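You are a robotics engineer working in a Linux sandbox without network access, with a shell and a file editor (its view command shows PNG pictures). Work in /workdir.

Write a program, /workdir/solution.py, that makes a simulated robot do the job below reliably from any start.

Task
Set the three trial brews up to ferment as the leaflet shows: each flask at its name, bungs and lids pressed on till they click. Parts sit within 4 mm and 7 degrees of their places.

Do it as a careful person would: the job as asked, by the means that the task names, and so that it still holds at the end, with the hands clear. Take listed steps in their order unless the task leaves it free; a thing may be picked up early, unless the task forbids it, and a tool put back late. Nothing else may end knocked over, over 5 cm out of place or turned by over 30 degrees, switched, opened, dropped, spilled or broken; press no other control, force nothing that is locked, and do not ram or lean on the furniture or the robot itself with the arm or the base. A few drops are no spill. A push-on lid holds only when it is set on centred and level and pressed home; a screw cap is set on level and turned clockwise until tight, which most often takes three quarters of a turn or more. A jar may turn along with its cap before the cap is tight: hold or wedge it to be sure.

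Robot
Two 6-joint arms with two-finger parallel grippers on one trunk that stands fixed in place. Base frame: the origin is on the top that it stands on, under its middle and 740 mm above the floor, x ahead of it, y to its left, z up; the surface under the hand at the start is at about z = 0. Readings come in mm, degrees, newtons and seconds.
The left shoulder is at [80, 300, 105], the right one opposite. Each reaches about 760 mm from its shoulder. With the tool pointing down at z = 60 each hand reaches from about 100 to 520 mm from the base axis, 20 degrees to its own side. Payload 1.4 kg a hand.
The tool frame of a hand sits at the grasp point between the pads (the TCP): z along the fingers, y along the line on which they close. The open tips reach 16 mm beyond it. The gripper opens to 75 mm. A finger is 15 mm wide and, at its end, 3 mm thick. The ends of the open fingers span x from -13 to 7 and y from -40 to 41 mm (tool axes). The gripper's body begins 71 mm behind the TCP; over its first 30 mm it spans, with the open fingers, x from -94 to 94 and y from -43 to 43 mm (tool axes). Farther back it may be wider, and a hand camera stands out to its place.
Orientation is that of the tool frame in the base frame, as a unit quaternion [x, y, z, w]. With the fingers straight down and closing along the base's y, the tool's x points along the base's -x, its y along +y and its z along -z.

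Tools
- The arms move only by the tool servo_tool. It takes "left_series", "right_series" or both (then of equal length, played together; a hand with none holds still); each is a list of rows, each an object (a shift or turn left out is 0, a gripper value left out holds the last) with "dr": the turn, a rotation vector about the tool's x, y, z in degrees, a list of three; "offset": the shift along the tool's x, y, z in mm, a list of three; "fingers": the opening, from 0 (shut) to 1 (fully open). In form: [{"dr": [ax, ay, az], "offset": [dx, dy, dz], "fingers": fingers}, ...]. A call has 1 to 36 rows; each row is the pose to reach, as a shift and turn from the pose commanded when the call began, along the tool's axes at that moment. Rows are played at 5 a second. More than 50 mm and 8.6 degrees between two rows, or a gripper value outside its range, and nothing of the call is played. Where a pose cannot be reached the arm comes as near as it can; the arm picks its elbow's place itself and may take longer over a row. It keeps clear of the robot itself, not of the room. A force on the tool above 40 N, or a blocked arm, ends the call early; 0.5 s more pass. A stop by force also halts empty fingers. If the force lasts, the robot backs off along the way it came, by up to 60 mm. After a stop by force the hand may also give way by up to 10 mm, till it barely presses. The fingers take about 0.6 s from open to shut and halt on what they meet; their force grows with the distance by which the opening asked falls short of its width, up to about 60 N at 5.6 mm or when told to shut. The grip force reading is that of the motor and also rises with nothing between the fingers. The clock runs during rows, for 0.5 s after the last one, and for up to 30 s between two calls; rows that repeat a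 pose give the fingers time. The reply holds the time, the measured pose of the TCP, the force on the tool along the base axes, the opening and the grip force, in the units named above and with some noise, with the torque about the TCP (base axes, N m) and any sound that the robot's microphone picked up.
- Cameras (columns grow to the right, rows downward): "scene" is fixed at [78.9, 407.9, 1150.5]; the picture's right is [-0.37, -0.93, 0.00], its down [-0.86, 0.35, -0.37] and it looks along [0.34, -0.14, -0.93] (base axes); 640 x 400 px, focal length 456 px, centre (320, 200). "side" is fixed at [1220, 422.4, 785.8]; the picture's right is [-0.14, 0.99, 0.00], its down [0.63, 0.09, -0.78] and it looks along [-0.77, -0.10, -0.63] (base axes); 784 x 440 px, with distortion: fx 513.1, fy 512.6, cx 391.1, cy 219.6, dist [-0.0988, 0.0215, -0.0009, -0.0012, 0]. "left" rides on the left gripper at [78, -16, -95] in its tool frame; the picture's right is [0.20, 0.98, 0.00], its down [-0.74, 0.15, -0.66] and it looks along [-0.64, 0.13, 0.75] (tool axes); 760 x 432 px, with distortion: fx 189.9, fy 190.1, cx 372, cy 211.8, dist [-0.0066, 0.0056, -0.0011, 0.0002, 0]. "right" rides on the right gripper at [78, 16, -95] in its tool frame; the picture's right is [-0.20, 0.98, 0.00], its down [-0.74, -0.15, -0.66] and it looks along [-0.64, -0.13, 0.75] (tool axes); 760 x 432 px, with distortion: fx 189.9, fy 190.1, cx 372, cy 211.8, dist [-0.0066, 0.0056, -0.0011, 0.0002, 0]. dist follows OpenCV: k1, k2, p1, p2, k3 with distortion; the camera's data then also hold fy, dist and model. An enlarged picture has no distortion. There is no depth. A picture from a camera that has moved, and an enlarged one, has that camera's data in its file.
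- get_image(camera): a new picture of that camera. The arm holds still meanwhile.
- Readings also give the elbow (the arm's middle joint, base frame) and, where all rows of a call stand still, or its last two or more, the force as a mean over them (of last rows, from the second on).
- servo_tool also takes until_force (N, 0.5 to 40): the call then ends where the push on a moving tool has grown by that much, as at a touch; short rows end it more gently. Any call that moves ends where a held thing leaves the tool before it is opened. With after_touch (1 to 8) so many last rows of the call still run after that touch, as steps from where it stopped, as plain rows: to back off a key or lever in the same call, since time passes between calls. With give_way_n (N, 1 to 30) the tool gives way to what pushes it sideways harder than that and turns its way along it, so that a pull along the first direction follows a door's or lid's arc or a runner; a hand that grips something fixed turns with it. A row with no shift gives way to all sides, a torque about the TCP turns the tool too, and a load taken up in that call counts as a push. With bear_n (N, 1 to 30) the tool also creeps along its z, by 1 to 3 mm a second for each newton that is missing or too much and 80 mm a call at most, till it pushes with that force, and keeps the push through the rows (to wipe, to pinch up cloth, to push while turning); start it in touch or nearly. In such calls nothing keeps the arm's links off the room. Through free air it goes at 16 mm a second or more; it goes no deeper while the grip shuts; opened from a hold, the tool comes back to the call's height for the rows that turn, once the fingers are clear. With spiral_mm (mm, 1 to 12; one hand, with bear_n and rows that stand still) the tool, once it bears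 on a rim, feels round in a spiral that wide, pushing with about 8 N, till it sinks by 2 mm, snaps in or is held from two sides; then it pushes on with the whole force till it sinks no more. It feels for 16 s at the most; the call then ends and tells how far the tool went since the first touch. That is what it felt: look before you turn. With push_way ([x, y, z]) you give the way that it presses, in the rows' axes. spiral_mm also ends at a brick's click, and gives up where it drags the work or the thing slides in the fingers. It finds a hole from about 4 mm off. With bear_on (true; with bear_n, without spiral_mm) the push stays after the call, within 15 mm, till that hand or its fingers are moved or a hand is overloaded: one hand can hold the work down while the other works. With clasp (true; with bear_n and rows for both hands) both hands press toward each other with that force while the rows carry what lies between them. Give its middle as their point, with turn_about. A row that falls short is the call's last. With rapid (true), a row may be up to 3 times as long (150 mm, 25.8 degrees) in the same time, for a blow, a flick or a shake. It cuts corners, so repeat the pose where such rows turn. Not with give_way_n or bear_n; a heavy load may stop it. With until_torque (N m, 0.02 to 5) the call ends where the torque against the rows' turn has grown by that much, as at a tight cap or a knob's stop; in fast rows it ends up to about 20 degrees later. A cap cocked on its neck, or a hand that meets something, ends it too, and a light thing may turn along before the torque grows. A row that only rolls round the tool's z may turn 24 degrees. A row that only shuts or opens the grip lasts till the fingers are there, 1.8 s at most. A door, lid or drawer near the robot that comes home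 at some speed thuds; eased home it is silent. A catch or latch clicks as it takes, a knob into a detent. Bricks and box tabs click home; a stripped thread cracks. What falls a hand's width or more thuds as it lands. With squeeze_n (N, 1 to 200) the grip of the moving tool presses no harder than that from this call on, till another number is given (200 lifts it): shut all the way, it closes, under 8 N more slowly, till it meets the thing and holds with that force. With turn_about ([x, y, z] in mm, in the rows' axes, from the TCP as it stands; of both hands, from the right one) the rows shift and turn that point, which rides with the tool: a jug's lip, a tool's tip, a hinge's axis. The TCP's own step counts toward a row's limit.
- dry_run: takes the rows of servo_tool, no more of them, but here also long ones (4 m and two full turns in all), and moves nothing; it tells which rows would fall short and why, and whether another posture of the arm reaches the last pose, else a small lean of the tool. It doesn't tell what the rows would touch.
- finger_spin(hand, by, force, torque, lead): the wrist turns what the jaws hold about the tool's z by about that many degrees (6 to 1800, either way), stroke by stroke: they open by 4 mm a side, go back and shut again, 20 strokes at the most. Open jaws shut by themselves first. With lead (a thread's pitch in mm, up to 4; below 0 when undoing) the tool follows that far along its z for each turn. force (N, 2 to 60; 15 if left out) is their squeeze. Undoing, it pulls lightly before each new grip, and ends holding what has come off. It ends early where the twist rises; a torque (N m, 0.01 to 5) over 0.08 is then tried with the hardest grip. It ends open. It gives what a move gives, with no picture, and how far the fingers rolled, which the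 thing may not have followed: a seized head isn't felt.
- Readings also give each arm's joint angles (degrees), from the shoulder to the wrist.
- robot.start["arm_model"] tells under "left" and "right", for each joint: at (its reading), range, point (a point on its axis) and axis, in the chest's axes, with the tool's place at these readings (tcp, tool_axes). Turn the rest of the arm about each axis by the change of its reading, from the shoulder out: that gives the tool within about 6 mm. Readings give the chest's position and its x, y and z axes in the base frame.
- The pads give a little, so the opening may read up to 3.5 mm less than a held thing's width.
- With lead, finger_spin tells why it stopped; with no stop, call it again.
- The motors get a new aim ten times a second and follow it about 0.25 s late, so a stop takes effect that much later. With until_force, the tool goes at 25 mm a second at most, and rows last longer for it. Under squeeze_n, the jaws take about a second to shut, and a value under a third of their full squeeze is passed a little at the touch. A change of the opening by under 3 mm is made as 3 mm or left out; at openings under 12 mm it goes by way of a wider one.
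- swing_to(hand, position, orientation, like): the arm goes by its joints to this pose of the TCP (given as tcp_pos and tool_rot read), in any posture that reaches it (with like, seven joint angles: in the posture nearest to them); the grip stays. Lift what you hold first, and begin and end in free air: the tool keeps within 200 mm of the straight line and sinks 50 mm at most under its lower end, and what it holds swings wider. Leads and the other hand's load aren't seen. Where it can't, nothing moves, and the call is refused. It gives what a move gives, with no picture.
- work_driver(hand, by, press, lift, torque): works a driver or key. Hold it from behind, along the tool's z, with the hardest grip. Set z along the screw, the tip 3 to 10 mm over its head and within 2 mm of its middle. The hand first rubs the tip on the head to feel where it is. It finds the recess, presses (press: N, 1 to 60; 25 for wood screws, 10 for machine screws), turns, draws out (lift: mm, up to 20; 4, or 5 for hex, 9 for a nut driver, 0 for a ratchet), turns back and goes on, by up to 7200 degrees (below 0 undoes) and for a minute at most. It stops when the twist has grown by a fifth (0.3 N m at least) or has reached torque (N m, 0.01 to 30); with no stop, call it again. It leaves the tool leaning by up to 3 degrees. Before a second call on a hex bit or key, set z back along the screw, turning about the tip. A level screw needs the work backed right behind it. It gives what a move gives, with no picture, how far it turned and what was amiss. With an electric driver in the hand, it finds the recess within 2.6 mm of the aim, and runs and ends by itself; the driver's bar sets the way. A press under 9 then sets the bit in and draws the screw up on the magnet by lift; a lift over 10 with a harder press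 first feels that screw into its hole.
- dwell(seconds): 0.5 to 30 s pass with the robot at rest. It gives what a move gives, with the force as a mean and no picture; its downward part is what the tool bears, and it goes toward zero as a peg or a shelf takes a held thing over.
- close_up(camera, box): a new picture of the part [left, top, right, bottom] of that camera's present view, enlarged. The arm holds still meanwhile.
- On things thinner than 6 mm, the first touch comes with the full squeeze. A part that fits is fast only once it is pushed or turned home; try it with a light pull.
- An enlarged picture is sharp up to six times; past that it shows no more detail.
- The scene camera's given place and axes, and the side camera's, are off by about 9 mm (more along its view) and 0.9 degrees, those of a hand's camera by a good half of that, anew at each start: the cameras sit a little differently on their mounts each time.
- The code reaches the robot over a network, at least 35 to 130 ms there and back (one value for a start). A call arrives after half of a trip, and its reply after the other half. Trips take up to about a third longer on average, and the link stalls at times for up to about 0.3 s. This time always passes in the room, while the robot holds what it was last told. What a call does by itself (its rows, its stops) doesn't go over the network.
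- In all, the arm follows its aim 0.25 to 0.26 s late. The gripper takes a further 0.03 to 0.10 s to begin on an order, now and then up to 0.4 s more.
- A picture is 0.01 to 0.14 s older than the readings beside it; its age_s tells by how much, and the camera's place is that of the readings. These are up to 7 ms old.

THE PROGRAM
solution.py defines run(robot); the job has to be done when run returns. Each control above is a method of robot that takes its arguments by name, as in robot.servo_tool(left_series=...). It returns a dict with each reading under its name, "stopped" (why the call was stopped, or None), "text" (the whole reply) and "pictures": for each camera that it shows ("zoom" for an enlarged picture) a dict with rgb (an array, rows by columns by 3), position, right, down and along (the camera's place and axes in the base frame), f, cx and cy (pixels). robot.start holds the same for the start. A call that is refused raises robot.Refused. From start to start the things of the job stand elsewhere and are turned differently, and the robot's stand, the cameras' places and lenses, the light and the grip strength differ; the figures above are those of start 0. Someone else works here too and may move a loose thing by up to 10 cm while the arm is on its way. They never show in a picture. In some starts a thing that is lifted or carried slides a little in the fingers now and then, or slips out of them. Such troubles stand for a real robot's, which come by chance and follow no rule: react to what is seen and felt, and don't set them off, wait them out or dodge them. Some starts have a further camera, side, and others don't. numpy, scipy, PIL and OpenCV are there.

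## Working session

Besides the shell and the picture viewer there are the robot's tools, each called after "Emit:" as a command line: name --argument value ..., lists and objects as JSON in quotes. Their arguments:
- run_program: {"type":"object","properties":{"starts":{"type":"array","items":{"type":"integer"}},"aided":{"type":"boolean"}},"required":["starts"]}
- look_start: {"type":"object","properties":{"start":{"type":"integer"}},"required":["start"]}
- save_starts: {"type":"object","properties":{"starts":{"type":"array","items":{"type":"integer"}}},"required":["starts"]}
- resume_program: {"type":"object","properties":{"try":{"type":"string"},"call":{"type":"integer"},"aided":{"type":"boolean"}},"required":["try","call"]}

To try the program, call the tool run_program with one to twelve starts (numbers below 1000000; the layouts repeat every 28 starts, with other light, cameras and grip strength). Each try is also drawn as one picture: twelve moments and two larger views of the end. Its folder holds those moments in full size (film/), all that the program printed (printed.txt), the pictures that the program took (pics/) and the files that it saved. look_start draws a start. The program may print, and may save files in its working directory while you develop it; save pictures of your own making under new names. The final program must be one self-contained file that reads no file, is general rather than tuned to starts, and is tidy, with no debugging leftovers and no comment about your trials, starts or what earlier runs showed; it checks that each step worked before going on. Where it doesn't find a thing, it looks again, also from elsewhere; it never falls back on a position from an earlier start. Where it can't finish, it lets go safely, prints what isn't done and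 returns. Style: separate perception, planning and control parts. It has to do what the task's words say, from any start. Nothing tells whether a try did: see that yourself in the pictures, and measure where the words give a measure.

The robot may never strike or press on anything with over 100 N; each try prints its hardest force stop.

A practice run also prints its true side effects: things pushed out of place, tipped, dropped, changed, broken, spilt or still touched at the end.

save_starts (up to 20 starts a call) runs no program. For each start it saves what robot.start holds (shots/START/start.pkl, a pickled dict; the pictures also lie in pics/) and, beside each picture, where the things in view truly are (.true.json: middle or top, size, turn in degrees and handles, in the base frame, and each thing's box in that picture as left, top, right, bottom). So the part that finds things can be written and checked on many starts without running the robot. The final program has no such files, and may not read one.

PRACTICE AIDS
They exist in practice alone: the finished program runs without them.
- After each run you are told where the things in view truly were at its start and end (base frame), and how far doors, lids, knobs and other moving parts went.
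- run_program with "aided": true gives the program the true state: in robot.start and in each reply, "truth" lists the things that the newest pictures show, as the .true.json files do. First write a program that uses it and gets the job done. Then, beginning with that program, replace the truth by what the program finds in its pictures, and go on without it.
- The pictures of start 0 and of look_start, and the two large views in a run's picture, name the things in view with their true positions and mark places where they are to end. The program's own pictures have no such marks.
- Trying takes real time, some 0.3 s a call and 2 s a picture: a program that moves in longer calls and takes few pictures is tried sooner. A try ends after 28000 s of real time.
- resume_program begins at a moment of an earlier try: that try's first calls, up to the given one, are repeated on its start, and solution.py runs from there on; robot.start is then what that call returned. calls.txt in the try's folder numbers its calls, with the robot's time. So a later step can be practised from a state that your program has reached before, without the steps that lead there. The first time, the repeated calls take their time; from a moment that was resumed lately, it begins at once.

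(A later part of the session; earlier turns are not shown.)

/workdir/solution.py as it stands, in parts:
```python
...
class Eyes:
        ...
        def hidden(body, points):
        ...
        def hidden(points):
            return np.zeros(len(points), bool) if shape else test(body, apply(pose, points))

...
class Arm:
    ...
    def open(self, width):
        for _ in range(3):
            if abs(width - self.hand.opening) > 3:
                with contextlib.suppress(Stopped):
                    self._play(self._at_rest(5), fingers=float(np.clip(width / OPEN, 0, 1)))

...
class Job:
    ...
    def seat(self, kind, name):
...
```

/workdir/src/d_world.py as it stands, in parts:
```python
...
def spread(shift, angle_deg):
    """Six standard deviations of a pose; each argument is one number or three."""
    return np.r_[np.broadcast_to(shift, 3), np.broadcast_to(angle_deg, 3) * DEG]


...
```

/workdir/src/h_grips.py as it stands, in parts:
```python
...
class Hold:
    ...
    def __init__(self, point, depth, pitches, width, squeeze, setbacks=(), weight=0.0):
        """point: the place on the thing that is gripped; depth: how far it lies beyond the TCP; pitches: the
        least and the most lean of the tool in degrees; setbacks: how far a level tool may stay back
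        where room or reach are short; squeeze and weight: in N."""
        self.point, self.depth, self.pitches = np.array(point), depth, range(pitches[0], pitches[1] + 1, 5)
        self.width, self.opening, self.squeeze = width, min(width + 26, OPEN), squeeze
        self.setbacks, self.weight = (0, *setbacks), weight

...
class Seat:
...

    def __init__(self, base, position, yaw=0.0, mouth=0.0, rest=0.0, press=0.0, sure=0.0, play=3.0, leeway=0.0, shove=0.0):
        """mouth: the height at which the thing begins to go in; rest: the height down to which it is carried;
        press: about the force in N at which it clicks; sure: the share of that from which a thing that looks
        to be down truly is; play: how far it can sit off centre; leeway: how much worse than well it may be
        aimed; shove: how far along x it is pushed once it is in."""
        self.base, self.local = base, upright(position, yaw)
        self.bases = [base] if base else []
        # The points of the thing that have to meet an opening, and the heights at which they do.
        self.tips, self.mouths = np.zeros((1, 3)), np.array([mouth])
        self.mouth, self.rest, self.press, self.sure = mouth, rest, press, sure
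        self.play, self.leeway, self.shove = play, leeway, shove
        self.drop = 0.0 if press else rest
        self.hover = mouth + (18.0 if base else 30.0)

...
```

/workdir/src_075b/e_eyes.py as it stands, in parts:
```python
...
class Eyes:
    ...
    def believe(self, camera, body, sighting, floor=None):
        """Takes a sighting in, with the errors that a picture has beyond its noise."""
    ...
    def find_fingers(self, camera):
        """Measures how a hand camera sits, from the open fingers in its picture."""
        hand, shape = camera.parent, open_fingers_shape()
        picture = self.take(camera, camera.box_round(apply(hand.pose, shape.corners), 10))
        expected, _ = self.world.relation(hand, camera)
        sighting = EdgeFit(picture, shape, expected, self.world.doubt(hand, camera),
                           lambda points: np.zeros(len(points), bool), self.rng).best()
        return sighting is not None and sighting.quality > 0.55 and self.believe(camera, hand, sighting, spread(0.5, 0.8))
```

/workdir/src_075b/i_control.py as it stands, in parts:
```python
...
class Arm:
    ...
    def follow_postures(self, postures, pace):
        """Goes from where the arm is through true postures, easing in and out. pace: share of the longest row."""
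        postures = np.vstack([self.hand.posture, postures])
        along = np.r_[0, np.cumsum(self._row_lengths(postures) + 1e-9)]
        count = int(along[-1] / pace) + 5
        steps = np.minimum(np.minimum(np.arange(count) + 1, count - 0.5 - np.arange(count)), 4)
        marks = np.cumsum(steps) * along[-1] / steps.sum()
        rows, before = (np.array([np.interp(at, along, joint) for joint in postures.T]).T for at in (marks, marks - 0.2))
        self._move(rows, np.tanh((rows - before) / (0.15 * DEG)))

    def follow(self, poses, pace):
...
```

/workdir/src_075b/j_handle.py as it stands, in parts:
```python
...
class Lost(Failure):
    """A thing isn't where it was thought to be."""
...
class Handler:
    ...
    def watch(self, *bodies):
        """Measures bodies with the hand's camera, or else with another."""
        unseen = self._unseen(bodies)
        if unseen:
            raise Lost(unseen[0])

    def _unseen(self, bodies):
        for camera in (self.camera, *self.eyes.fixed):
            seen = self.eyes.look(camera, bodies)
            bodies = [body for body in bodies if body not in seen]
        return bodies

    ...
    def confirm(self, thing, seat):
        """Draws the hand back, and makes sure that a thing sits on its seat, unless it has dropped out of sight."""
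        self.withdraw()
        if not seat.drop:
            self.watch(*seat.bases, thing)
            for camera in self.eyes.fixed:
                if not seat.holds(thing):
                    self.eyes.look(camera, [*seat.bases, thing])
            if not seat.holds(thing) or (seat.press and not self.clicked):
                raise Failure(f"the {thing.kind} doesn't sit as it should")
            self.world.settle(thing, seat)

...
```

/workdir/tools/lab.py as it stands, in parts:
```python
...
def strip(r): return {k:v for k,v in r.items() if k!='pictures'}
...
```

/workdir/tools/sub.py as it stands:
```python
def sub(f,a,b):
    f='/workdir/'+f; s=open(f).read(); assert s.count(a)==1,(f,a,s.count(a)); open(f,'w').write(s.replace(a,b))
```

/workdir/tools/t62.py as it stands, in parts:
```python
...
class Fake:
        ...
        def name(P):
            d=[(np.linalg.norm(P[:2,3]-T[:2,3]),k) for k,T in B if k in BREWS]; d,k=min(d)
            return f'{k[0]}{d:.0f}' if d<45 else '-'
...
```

```bash
cd /workdir; python3 - <<'E'
exec(open('tools/sub.py').read())
sub('src/j_handle.py','''    def _unseen(self, bodies):
''','''    def _watch_at(self, seat, thing):
        """Measures a thing and its seat. A second base of the seat may be hidden."""
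        for body in self._unseen([*seat.bases, thing]):
            if body in (seat.base, thing):
                raise Lost(body)

    def _unseen(self, bodies):
''')
s=open('src/j_handle.py').read(); print(s.count('self.watch(*seat.bases, thing)'))
open('src/j_handle.py','w').write(s.replace('self.watch(*seat.bases, thing)','self._watch_at(seat, thing)'))
E
tools/build.sh final; python3 - <<'E'
import ast,re,collections
s=open('/workdir/solution.py').read(); t=ast.parse(s)
words=collections.Counter(re.findall(r'\w+',s))
for n in ast.walk(t):
    if isinstance(n,(ast.FunctionDef,ast.ClassDef)) and words[n.name]<2 and not n.name.startswith('__'): print('unused def',n.name)
    if isinstance(n,(ast.Assign,)):
        for g in n.targets:
            for x in ast.walk(g):
                nm=x.id if isinstance(x,ast.Name) else x.attr if isinstance(x,ast.Attribute) else None
                if nm and words[nm]<2: print('unused name',nm,n.lineno)
    if isinstance(n,ast.FunctionDef):
        used={x.id for x in ast.walk(n) if isinstance(x,ast.Name) and isinstance(x.ctx,ast.Load)}
        for a in n.args.args:
            if a.arg not in used and a.arg!='self': print('unused arg',n.name,a.arg)
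        for x in ast.walk(n):
            if isinstance(x,ast.Name) and isinstance(x.ctx,ast.Store) and x.id not in used and x.id!='_': print('unused local',n.name,x.id)
for i,l in enumerate(s.split('\n'),1):
    if len(l)>120: print(i,len(l),l.strip()[:70])
    if l!=l.rstrip(): print('trailing',i)
print(re.findall(r'.*\n\n\n\n+.*',s))
E
cat src/f_find.py
```

```text
3
unused arg outline eye
1296 122 return sighting is not None and sighting.quality > 0.55 and self.belie
1846 123 def __init__(self, base, position, yaw=0.0, mouth=0.0, rest=0.0, press
2219 121 rows, before = (np.array([np.interp(at, along, joint) for joint in pos
[]
# ======================================================================================
# PERCEPTION: finding things whose place isn't known
# ======================================================================================

def rim(half_length, half_width, height):
    """Points round a level rectangle."""
    sides = [(x, s * half_width, height) for x in np.linspace(-half_length, half_length, 9) for s in (-1, 1)]
    ends = [(s * half_length, y, height) for y in np.linspace(-0.7, 0.7, 4) * half_width for s in (-1, 1)]
    return np.array(sides + ends)


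class Marks:
    """Points in a thing that show its colour, and points just beside it. A round thing's x faces the camera."""

    def __init__(self, material, inside, beside, brightness=(0, 9), oblong=False, bench=0.8):
        """brightness: the least and the most, as a share of the bench's; bench: how much it counts beside it."""
        self.material, self.inside, self.beside = MATERIAL_INDEX[material], np.vstack(inside), np.vstack(beside)
        self.brightness, self.oblong, self.bench = brightness, oblong, bench
        self.radius = np.hypot(*self.inside[:, :2].T).max()


MARKS = {
    "leaflet": Marks("paper", [rim(203, 90, 4), rim(203, 45, 130), rim(203, 1, 257)],
                     [rim(222, 110, 0), rim(222, 50, 130), rim(210, 0, 282)], (0.4, 9), oblong=True, bench=0),
    "stand": Marks("dark", [rim(192, 30, 20), rim(192, 52, 12)], [rim(216, 72, 12)], (0, 1.15), oblong=True),
    "holder": Marks("wood", [rim(92, 28, 24), rim(60, 28, 10)], [rim(118, 52, 16)], oblong=True),
    "water": Marks("blue", [ring(15, 114), ring(22, 112)], [ring(36, 110, 14)]),
    **{name: Marks(name, [ring(34, 98, 7, 0.4), ring(34, 88, 7, 0.4), ring(7, 152, 6)],
                   [ring(48, 10, 8, 0.5), ring(48, 115, 8, 0.5) * (-1, 1, 1)], (0.4 * (name != "plum"), 9), bench=0.9)
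       for name in BREWS},
    "bung": Marks("red", [ring(10, 27), ring(16, 24)], [ring(29, 20, 14)]),
    "lid": Marks("green", [ring(7, 10), ring(17, 9)], [ring(29, 6, 14)]),
    "float": Marks("yellow", [ring(6, 8, 5), ring(6, 17, 5), ring(6, 26, 5)], [ring(21, 15, 14)]),
}


class Scan:
    """Looks through a whole picture for the colours of things that stand on the bench."""

    AREA = np.stack(np.meshgrid(np.arange(-150, 1050, 7.0), np.arange(-850, 950, 7.0), 0), -1)[:, :, 0]

    def __init__(self, eyes, camera, ignore=()):
        """Leaves out the robot, and the known things but for those to ignore."""
        self.picture, self.rng = eyes.take(camera), eyes.rng
        self.to_camera, self.eye = inverse(camera.pose), camera.pose[:3, 3]
        self.smooth = cv2.GaussianBlur(self.picture.rgb, (0, 0), 0.6)
        self.bench = likeness(self.smooth, MATERIAL_INDEX["table"])
        brightness = self.smooth.sum(-1)
        self.brightness = brightness / np.median(brightness[self.bench >= min(0.9, self.bench.max())])
        self.covered = np.zeros(brightness.shape, np.uint8)
        hulls, balls = eyes.robot_parts(camera)
        ball = np.vstack([ring(1, 0), ring(0.7, 0.7), ring(0.7, -0.7)])
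        for x, y, z, radius in balls:
            self.cover(apply(self.to_camera, radius * ball + (x, y, z)))
        for hull in hulls + [hull for thing in eyes.world.things if thing not in ignore for hull in thing.hulls()]:
            self.cover(apply(self.to_camera, hull.corners))
        self.area = self._bench_area()
        self.tree = KDTree(self.area[:, :2])

    def _bench_area(self):
        """The points of the grid that lie on the bench, in view and not at its very edge."""
        points = apply(self.to_camera, self.AREA)
        in_view = self.picture.contains(points)
        hue = chroma(self.picture.colours(self.picture.project(points), self.smooth))
        bare = in_view & (np.linalg.norm(hue - MATERIAL_CHROMA[MATERIAL_INDEX["table"]], axis=-1) < 0.04)
        bare = cv2.morphologyEx(np.uint8(bare), cv2.MORPH_OPEN, np.ones((7, 7)), borderValue=0)
        _, labels, stats, _ = cv2.connectedComponentsWithStats(bare)
        sizes = stats[labels, cv2.CC_STAT_AREA] * bare
        bench = np.zeros_like(bare)
        if sizes.any():
            cv2.fillConvexPoly(bench, cv2.convexHull(cv2.findNonZero(np.uint8(sizes > 0.15 * sizes.max()))), 1)
        return self.AREA[in_view & (cv2.erode(bench, np.ones((5, 5))) > 0)]

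    def cover(self, corners):
        """Leaves out a convex solid, given in the camera's axes."""
        if corners[:, 2].min() > 15:
            cv2.fillConvexPoly(self.covered, cv2.convexHull(np.int32(self.picture.project(corners).round())), 1)

    def _maps(self, marks):
        """For each pixel: how well it suits the thing, how well its surroundings, and whether it is seen."""
        own = likeness(self.smooth, marks.material) ** 2
        own *= (self.brightness > marks.brightness[0]) & (self.brightness < marks.brightness[1])
        maps = np.dstack([own, (1 - marks.bench * (1 - self.bench)) * (1 - own), np.ones_like(own)])
        maps[self.covered > 0] = maps[[0, -1]] = maps[:, [0, -1]] = 0
        return np.float32(maps)

    def _sample(self, maps, points, spots):
        """The means of the maps over points, for each spot (x, y, yaw)."""
        placed = np.einsum("nij,mj->nmi", turn(2, spots[:, 2]), points) + spots[:, None] * (1, 1, 0)
        return self.picture.colours(self.picture.project(apply(self.to_camera, placed)), maps).mean(1)

    def _scores(self, maps, marks, spots):
        if not marks.oblong:
            spots[:, 2] = np.arctan2(self.eye[1] - spots[:, 1], self.eye[0] - spots[:, 0])
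        inside, beside = self._sample(maps, marks.inside, spots), self._sample(maps, marks.beside, spots)
        scores = inside[:, 0] / (0.3 + 0.7 * inside[:, 2]) * beside[:, 1] / (0.2 + 0.8 * beside[:, 2])
        return scores * np.isfinite(self.tree.query(spots[:, :2], distance_upper_bound=0.4 * marks.radius + 8)[0])

    def candidates(self, kind, most):
        """The likeliest poses of a kind of thing, in the camera's axes and best first."""
        marks = MARKS[kind]
        maps = self._maps(marks)
        if not len(self.area):
            return []
        seeds = self.area[self._sample(maps, np.array([(0, 0, marks.inside[:, 2].mean())]), self.area)[:, 0] > 0.3]
        if not len(seeds):
            return []
        scatter = np.array([0.3 * marks.radius + 3, 0.3 * marks.radius + 3, 0.5])
        spots = self.rng.choice(seeds, min(8 * len(seeds), 20000 if marks.oblong else 5000))
        spots[:, 2] = self.rng.uniform(0, np.pi, len(spots))
        spots += turn(2, spots[:, 2])[..., 0] * marks.radius * self.rng.uniform(-0.8, 0.8, (len(spots), 1))
        for shrink in (1, 0.6, 0.35, 0.2, 0.1, 0.05, 0):
            scores = self._scores(maps, marks, spots)
            leaders = self._apart(spots, scores, 0.5 * marks.radius + 10, 2 * most + 8)
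            best, best_scores = spots[leaders], scores[leaders]
            spots = np.repeat(best, 150 if marks.oblong else 30, axis=0)
            spots = np.vstack([best, spots + shrink * scatter * self.rng.standard_normal(spots.shape)])
        return [self.to_camera @ upright((*best[k, :2], 0), best[k, 2])
                for k in self._apart(best, best_scores, marks.radius + 12, most) if best_scores[k] > 0.12]

    @staticmethod
    def _apart(spots, scores, apart, most):
        kept, scores = [], scores.copy()
        while len(kept) < most and scores.max() > -1:
            kept.append(int(scores.argmax()))
            scores[np.linalg.norm(spots[:, :2] - spots[kept[-1], :2], axis=1) < apart] = -2
        return kept


class Finder:
    """Puts the things of the job into the world, and finds those again that have left their place."""

    COUNTS = {"stand": 1, "holder": 1, "bung": 3, "lid": 2, "float": 2, "water": 1, "leaflet": 1,
              "plum": 1, "cider": 1, "ginger": 1, "cup": 2, "tube": 1}
    ON_BENCH = spread((60, 60, 0.3), (0.1, 0.1, 30))

    def __init__(self, eyes):
        self.eyes, self.world = eyes, eyes.world

    def missing(self):
        return [kind for kind, count in self.COUNTS.items() if len(self.world.all(kind)) < count]

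    def doubt_holder(self):
        """If what stands in the holder wasn't found, the holder may have been mistaken: it is forgotten."""
        if {"cup", "tube"} & set(self.missing()):
            self.world.things = [thing for thing in self.world.things if thing.root.kind != "holder"]

    def search(self, camera, least_view):
        """Adds those of the missing things of which the camera shows at least some share."""
        scan = Scan(self.eyes, camera)
        for kind in filter(self._wanted, self.COUNTS):
            for seen in scan.candidates(kind, self.COUNTS[kind] + 3):
                if not self._wanted(kind):
                    break
                found, sighting = self._confirm(camera, kind, camera.pose @ seen, least_view)
                if found in self.missing():
                    thing = self.world.add(Body(found, frame()), self.ON_BENCH)
                    self.world.things.append(thing)
                    self._stand_at(thing, camera, sighting)
                    for hull in thing.shape.hulls:
                        scan.cover(apply(sighting.pose, hull.corners))
        if self.world.all("holder"):
            self._search_holder(camera, self.world.one("holder"))

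    def _wanted(self, kind):
        """Whether to look for a kind's colour. From above, any flask may be as pale as the ginger beer."""
        return kind in MARKS and bool({kind, *BREWS * (kind == "ginger")} & set(self.missing()))

    def _colours(self, camera, picture, points, thing=None, ignore=()):
        """The colours of those points of a thing that nothing else hides."""
        shown = camera.sees(points) & ~self.eyes.hidden_test(camera, ignore)(thing, points)
        return picture.colours(picture.project(apply(inverse(camera.pose), points))[None])[0, shown]

    def _brew(self, camera, picture, pose, ignore):
        """What a flask holds. Glass and label are as pale as ginger beer, so that is the one with no strong colour."""
        points = apply(pose, np.vstack([ring(r, z, 20) for r in (8, 20, 30) for z in range(15, 125, 5)]))
        colours = self._colours(camera, picture, points, ignore=ignore)
        counts = {name: np.sum(likeness(colours, MATERIAL_INDEX[name]) > 0.6) for name in BREWS}
        counts["ginger"] = 0.04 * len(colours)
        return max(counts, key=counts.get) if len(colours) > 0.3 * len(points) else None

    def _faded(self, camera, picture, thing):
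        """Whether a thing's colour is missing where the picture should show it."""
        marks, pose = MARKS[thing.kind], thing.pose
        x, y, z = camera.pose[:3, 3] - pose[:3, 3]
        points = apply(pose if marks.oblong else upright(pose[:3, 3], np.arctan2(y, x)), marks.inside)
        colours = self._colours(camera, picture, points, thing)
        return (len(colours) > 0.6 * len(points) and marks.radius * picture.focal[0] > 2 * np.linalg.norm((x, y, z))
                and likeness(colours, marks.material).mean() < 0.35)

    def strayed(self, camera, picture):
        """The things on the bench that seem to have left their places."""
        return [thing for thing in self.world.things if thing.parent is None and thing.kind in MARKS
                and thing.kind != "leaflet" and self._faded(camera, picture, thing)]

    def trace(self, thing, camera):
        """Looks for a thing where it was, then on what it stood on wherever that is now, and then on the bench."""
        if thing.parent is not None and not self.eyes.look(camera, [thing.root]):
            self.find_again(thing.root, camera)
        return bool(self.eyes.look(camera, [thing])) or self.find_again(thing, camera)

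    def find_again(self, thing, camera):
        """Looks for a thing on the bench, beginning near where it was."""
        if thing.kind not in MARKS:
            return False
        riders = [other for other in self.world.things if thing in (other, other.root)]
        if MARKS[thing.kind].oblong and self.eyes.in_view(camera, thing, riders) < 0.8:
            return False          # with an end hidden, it may only seem to have slid along
        scan, looks = Scan(self.eyes, camera, riders), {thing.kind, "ginger" if thing.kind in BREWS else thing.kind}
        found = [camera.pose @ seen for kind in looks for seen in scan.candidates(kind, 4)]
        for pose in sorted(found, key=lambda pose: np.linalg.norm(pose[:2, 3] - thing.pose[:2, 3])):
            kind, sighting = self._confirm(camera, thing.kind, pose, 0.4, riders)
            if kind == thing.kind:
                self._stand_at(thing, camera, sighting)
                return True
        return False

    def _stand_at(self, thing, camera, sighting):
        pose = camera.pose @ sighting.pose
        self.world.reset(thing, upright(pose[:3, 3] * (1, 1, 0), yaw_of(pose)), None, self.ON_BENCH)
        self.eyes.believe(camera, thing, sighting)

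    def _occupied(self, kind, pose, ignore=()):
        foot = apply(pose, SHAPES[kind].middle * (1, 1, 0) + (0, 0, 6))
        return any(hull.distance(foot) < 0 for thing in self.world.things if thing not in ignore
                   and thing.kind != "leaflet" for hull in thing.hulls())

    def _fit(self, camera, picture, kind, pose, sigmas, ignore=()):
        hidden, view = self.eyes.hidden_test(camera, ignore), camera.pose
        return EdgeFit(picture, SHAPES[kind], inverse(view) @ pose, np.diag(sigmas ** 2),
                       lambda points: hidden(None, apply(view, points)), self.eyes.rng).best()

    def _confirm(self, camera, kind, pose, least_view, ignore=()):
        """What a close-up shows where a kind of thing seems to stand: its kind and sighting, or (None, None)."""
        slack = 4 + 0.1 * MARKS[kind].radius
        box = camera.box_round(apply(pose, SHAPES[kind].corners), 3 * slack)
        if (box is None or self._occupied(kind, pose, ignore)
                or self.eyes.in_view(camera, Body(kind, pose), ignore) < least_view):
            return None, None
        picture, sigmas = self.eyes.take(camera, box), spread((slack, slack, 10), (1.2, 1.2, 4))
        if kind in BREWS:
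            kind = self._brew(camera, picture, pose, ignore)
            if kind is None:
                return None, None
        fits = [self._fit(camera, picture, kind, pose @ upright((0, 0, 0), yaw), sigmas, ignore)
                for yaw in ((0, np.pi) if MARKS[kind].oblong else (0,))]
        fits = [(kind, sighting) for sighting in fits if sighting and sighting.quality > Eyes.GOOD
                and not self._occupied(kind, camera.pose @ sighting.pose, ignore)
                and (kind not in BREWS or kind == self._brew(camera, picture, camera.pose @ sighting.pose, ignore))]
        return max(fits, key=lambda fit: fit[1].quality, default=(None, None))

    def _search_holder(self, camera, holder):
        """The cups stand in their seats, and the tube in its socket, turned any way."""
        wanted = [("cup", [upright(seat)]) for seat in CUP_SEATS]
        wanted.append(("tube", [upright(TUBE_SEAT, yaw) for yaw in np.arange(12) * np.pi / 6]))
        for kind, guesses in wanted:
            if any(np.linalg.norm(thing.local[:3, 3] - guesses[0][:3, 3]) < 20 for thing in self.world.all(kind)):
                continue
            corners = np.concatenate([apply(holder.pose @ guess, SHAPES[kind].corners) for guess in guesses])
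            picture = self.eyes.close_up(camera, [holder], corners)
            if picture is None:
                continue
            fits = [self._fit(camera, picture, kind, holder.pose @ guess, spread(2.5, (1.5, 1.5, 12)))
                    for guess in guesses]
            best = max(filter(None, fits), key=lambda fit: fit.quality * min(fit.count, 70), default=None)
            if best is not None and best.quality > Eyes.GOOD:
                local = upright(guesses[0][:3, 3], yaw_of(inverse(holder.pose) @ camera.pose @ best.pose))
                thing = self.world.add(Body(kind, local, holder), spread((0.7, 0.7, 0.5), (1, 1, 5)))
                self.world.things.append(thing)
                self.eyes.believe(camera, thing, best)
```

```bash
cd /workdir; python3 - <<'E'
exec(open('tools/sub.py').read())
sub('src/e_eyes.py',"""        return sighting is not None and sighting.quality > 0.55 and self.believe(camera, hand, sighting, spread(0.5, 0.8))
""","""        if sighting is not None and sighting.quality > 0.55:
            self.believe(camera, hand, sighting, spread(0.5, 0.8))
""")
sub('src/h_grips.py',"""    def __init__(self, base, position, yaw=0.0, mouth=0.0, rest=0.0, press=0.0, sure=0.0, play=3.0, leeway=0.0, shove=0.0):
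""","""    def __init__(self, base, position, yaw=0.0, mouth=0.0, rest=0.0, press=0.0, sure=0.0, play=3.0, leeway=0.0,
                 shove=0.0):
""")
sub('src/i_control.py',"""        rows, before = (np.array([np.interp(at, along, joint) for joint in postures.T]).T for at in (marks, marks - 0.2))
""","""        rows, before = (np.array([np.interp(at, along, joint) for joint in postures.T]).T
                        for at in (marks, marks - 0.2))
""")
E
grep -n "find_fingers" tools/debug.py | cut -c1-200; tools/build.sh None; rm -rf src_075 src_075b; cp -r src src_077
```

```text
85:trace(Eyes, 'find_fingers', lambda s, r, camera: log('fingers', camera.kind, r))
```

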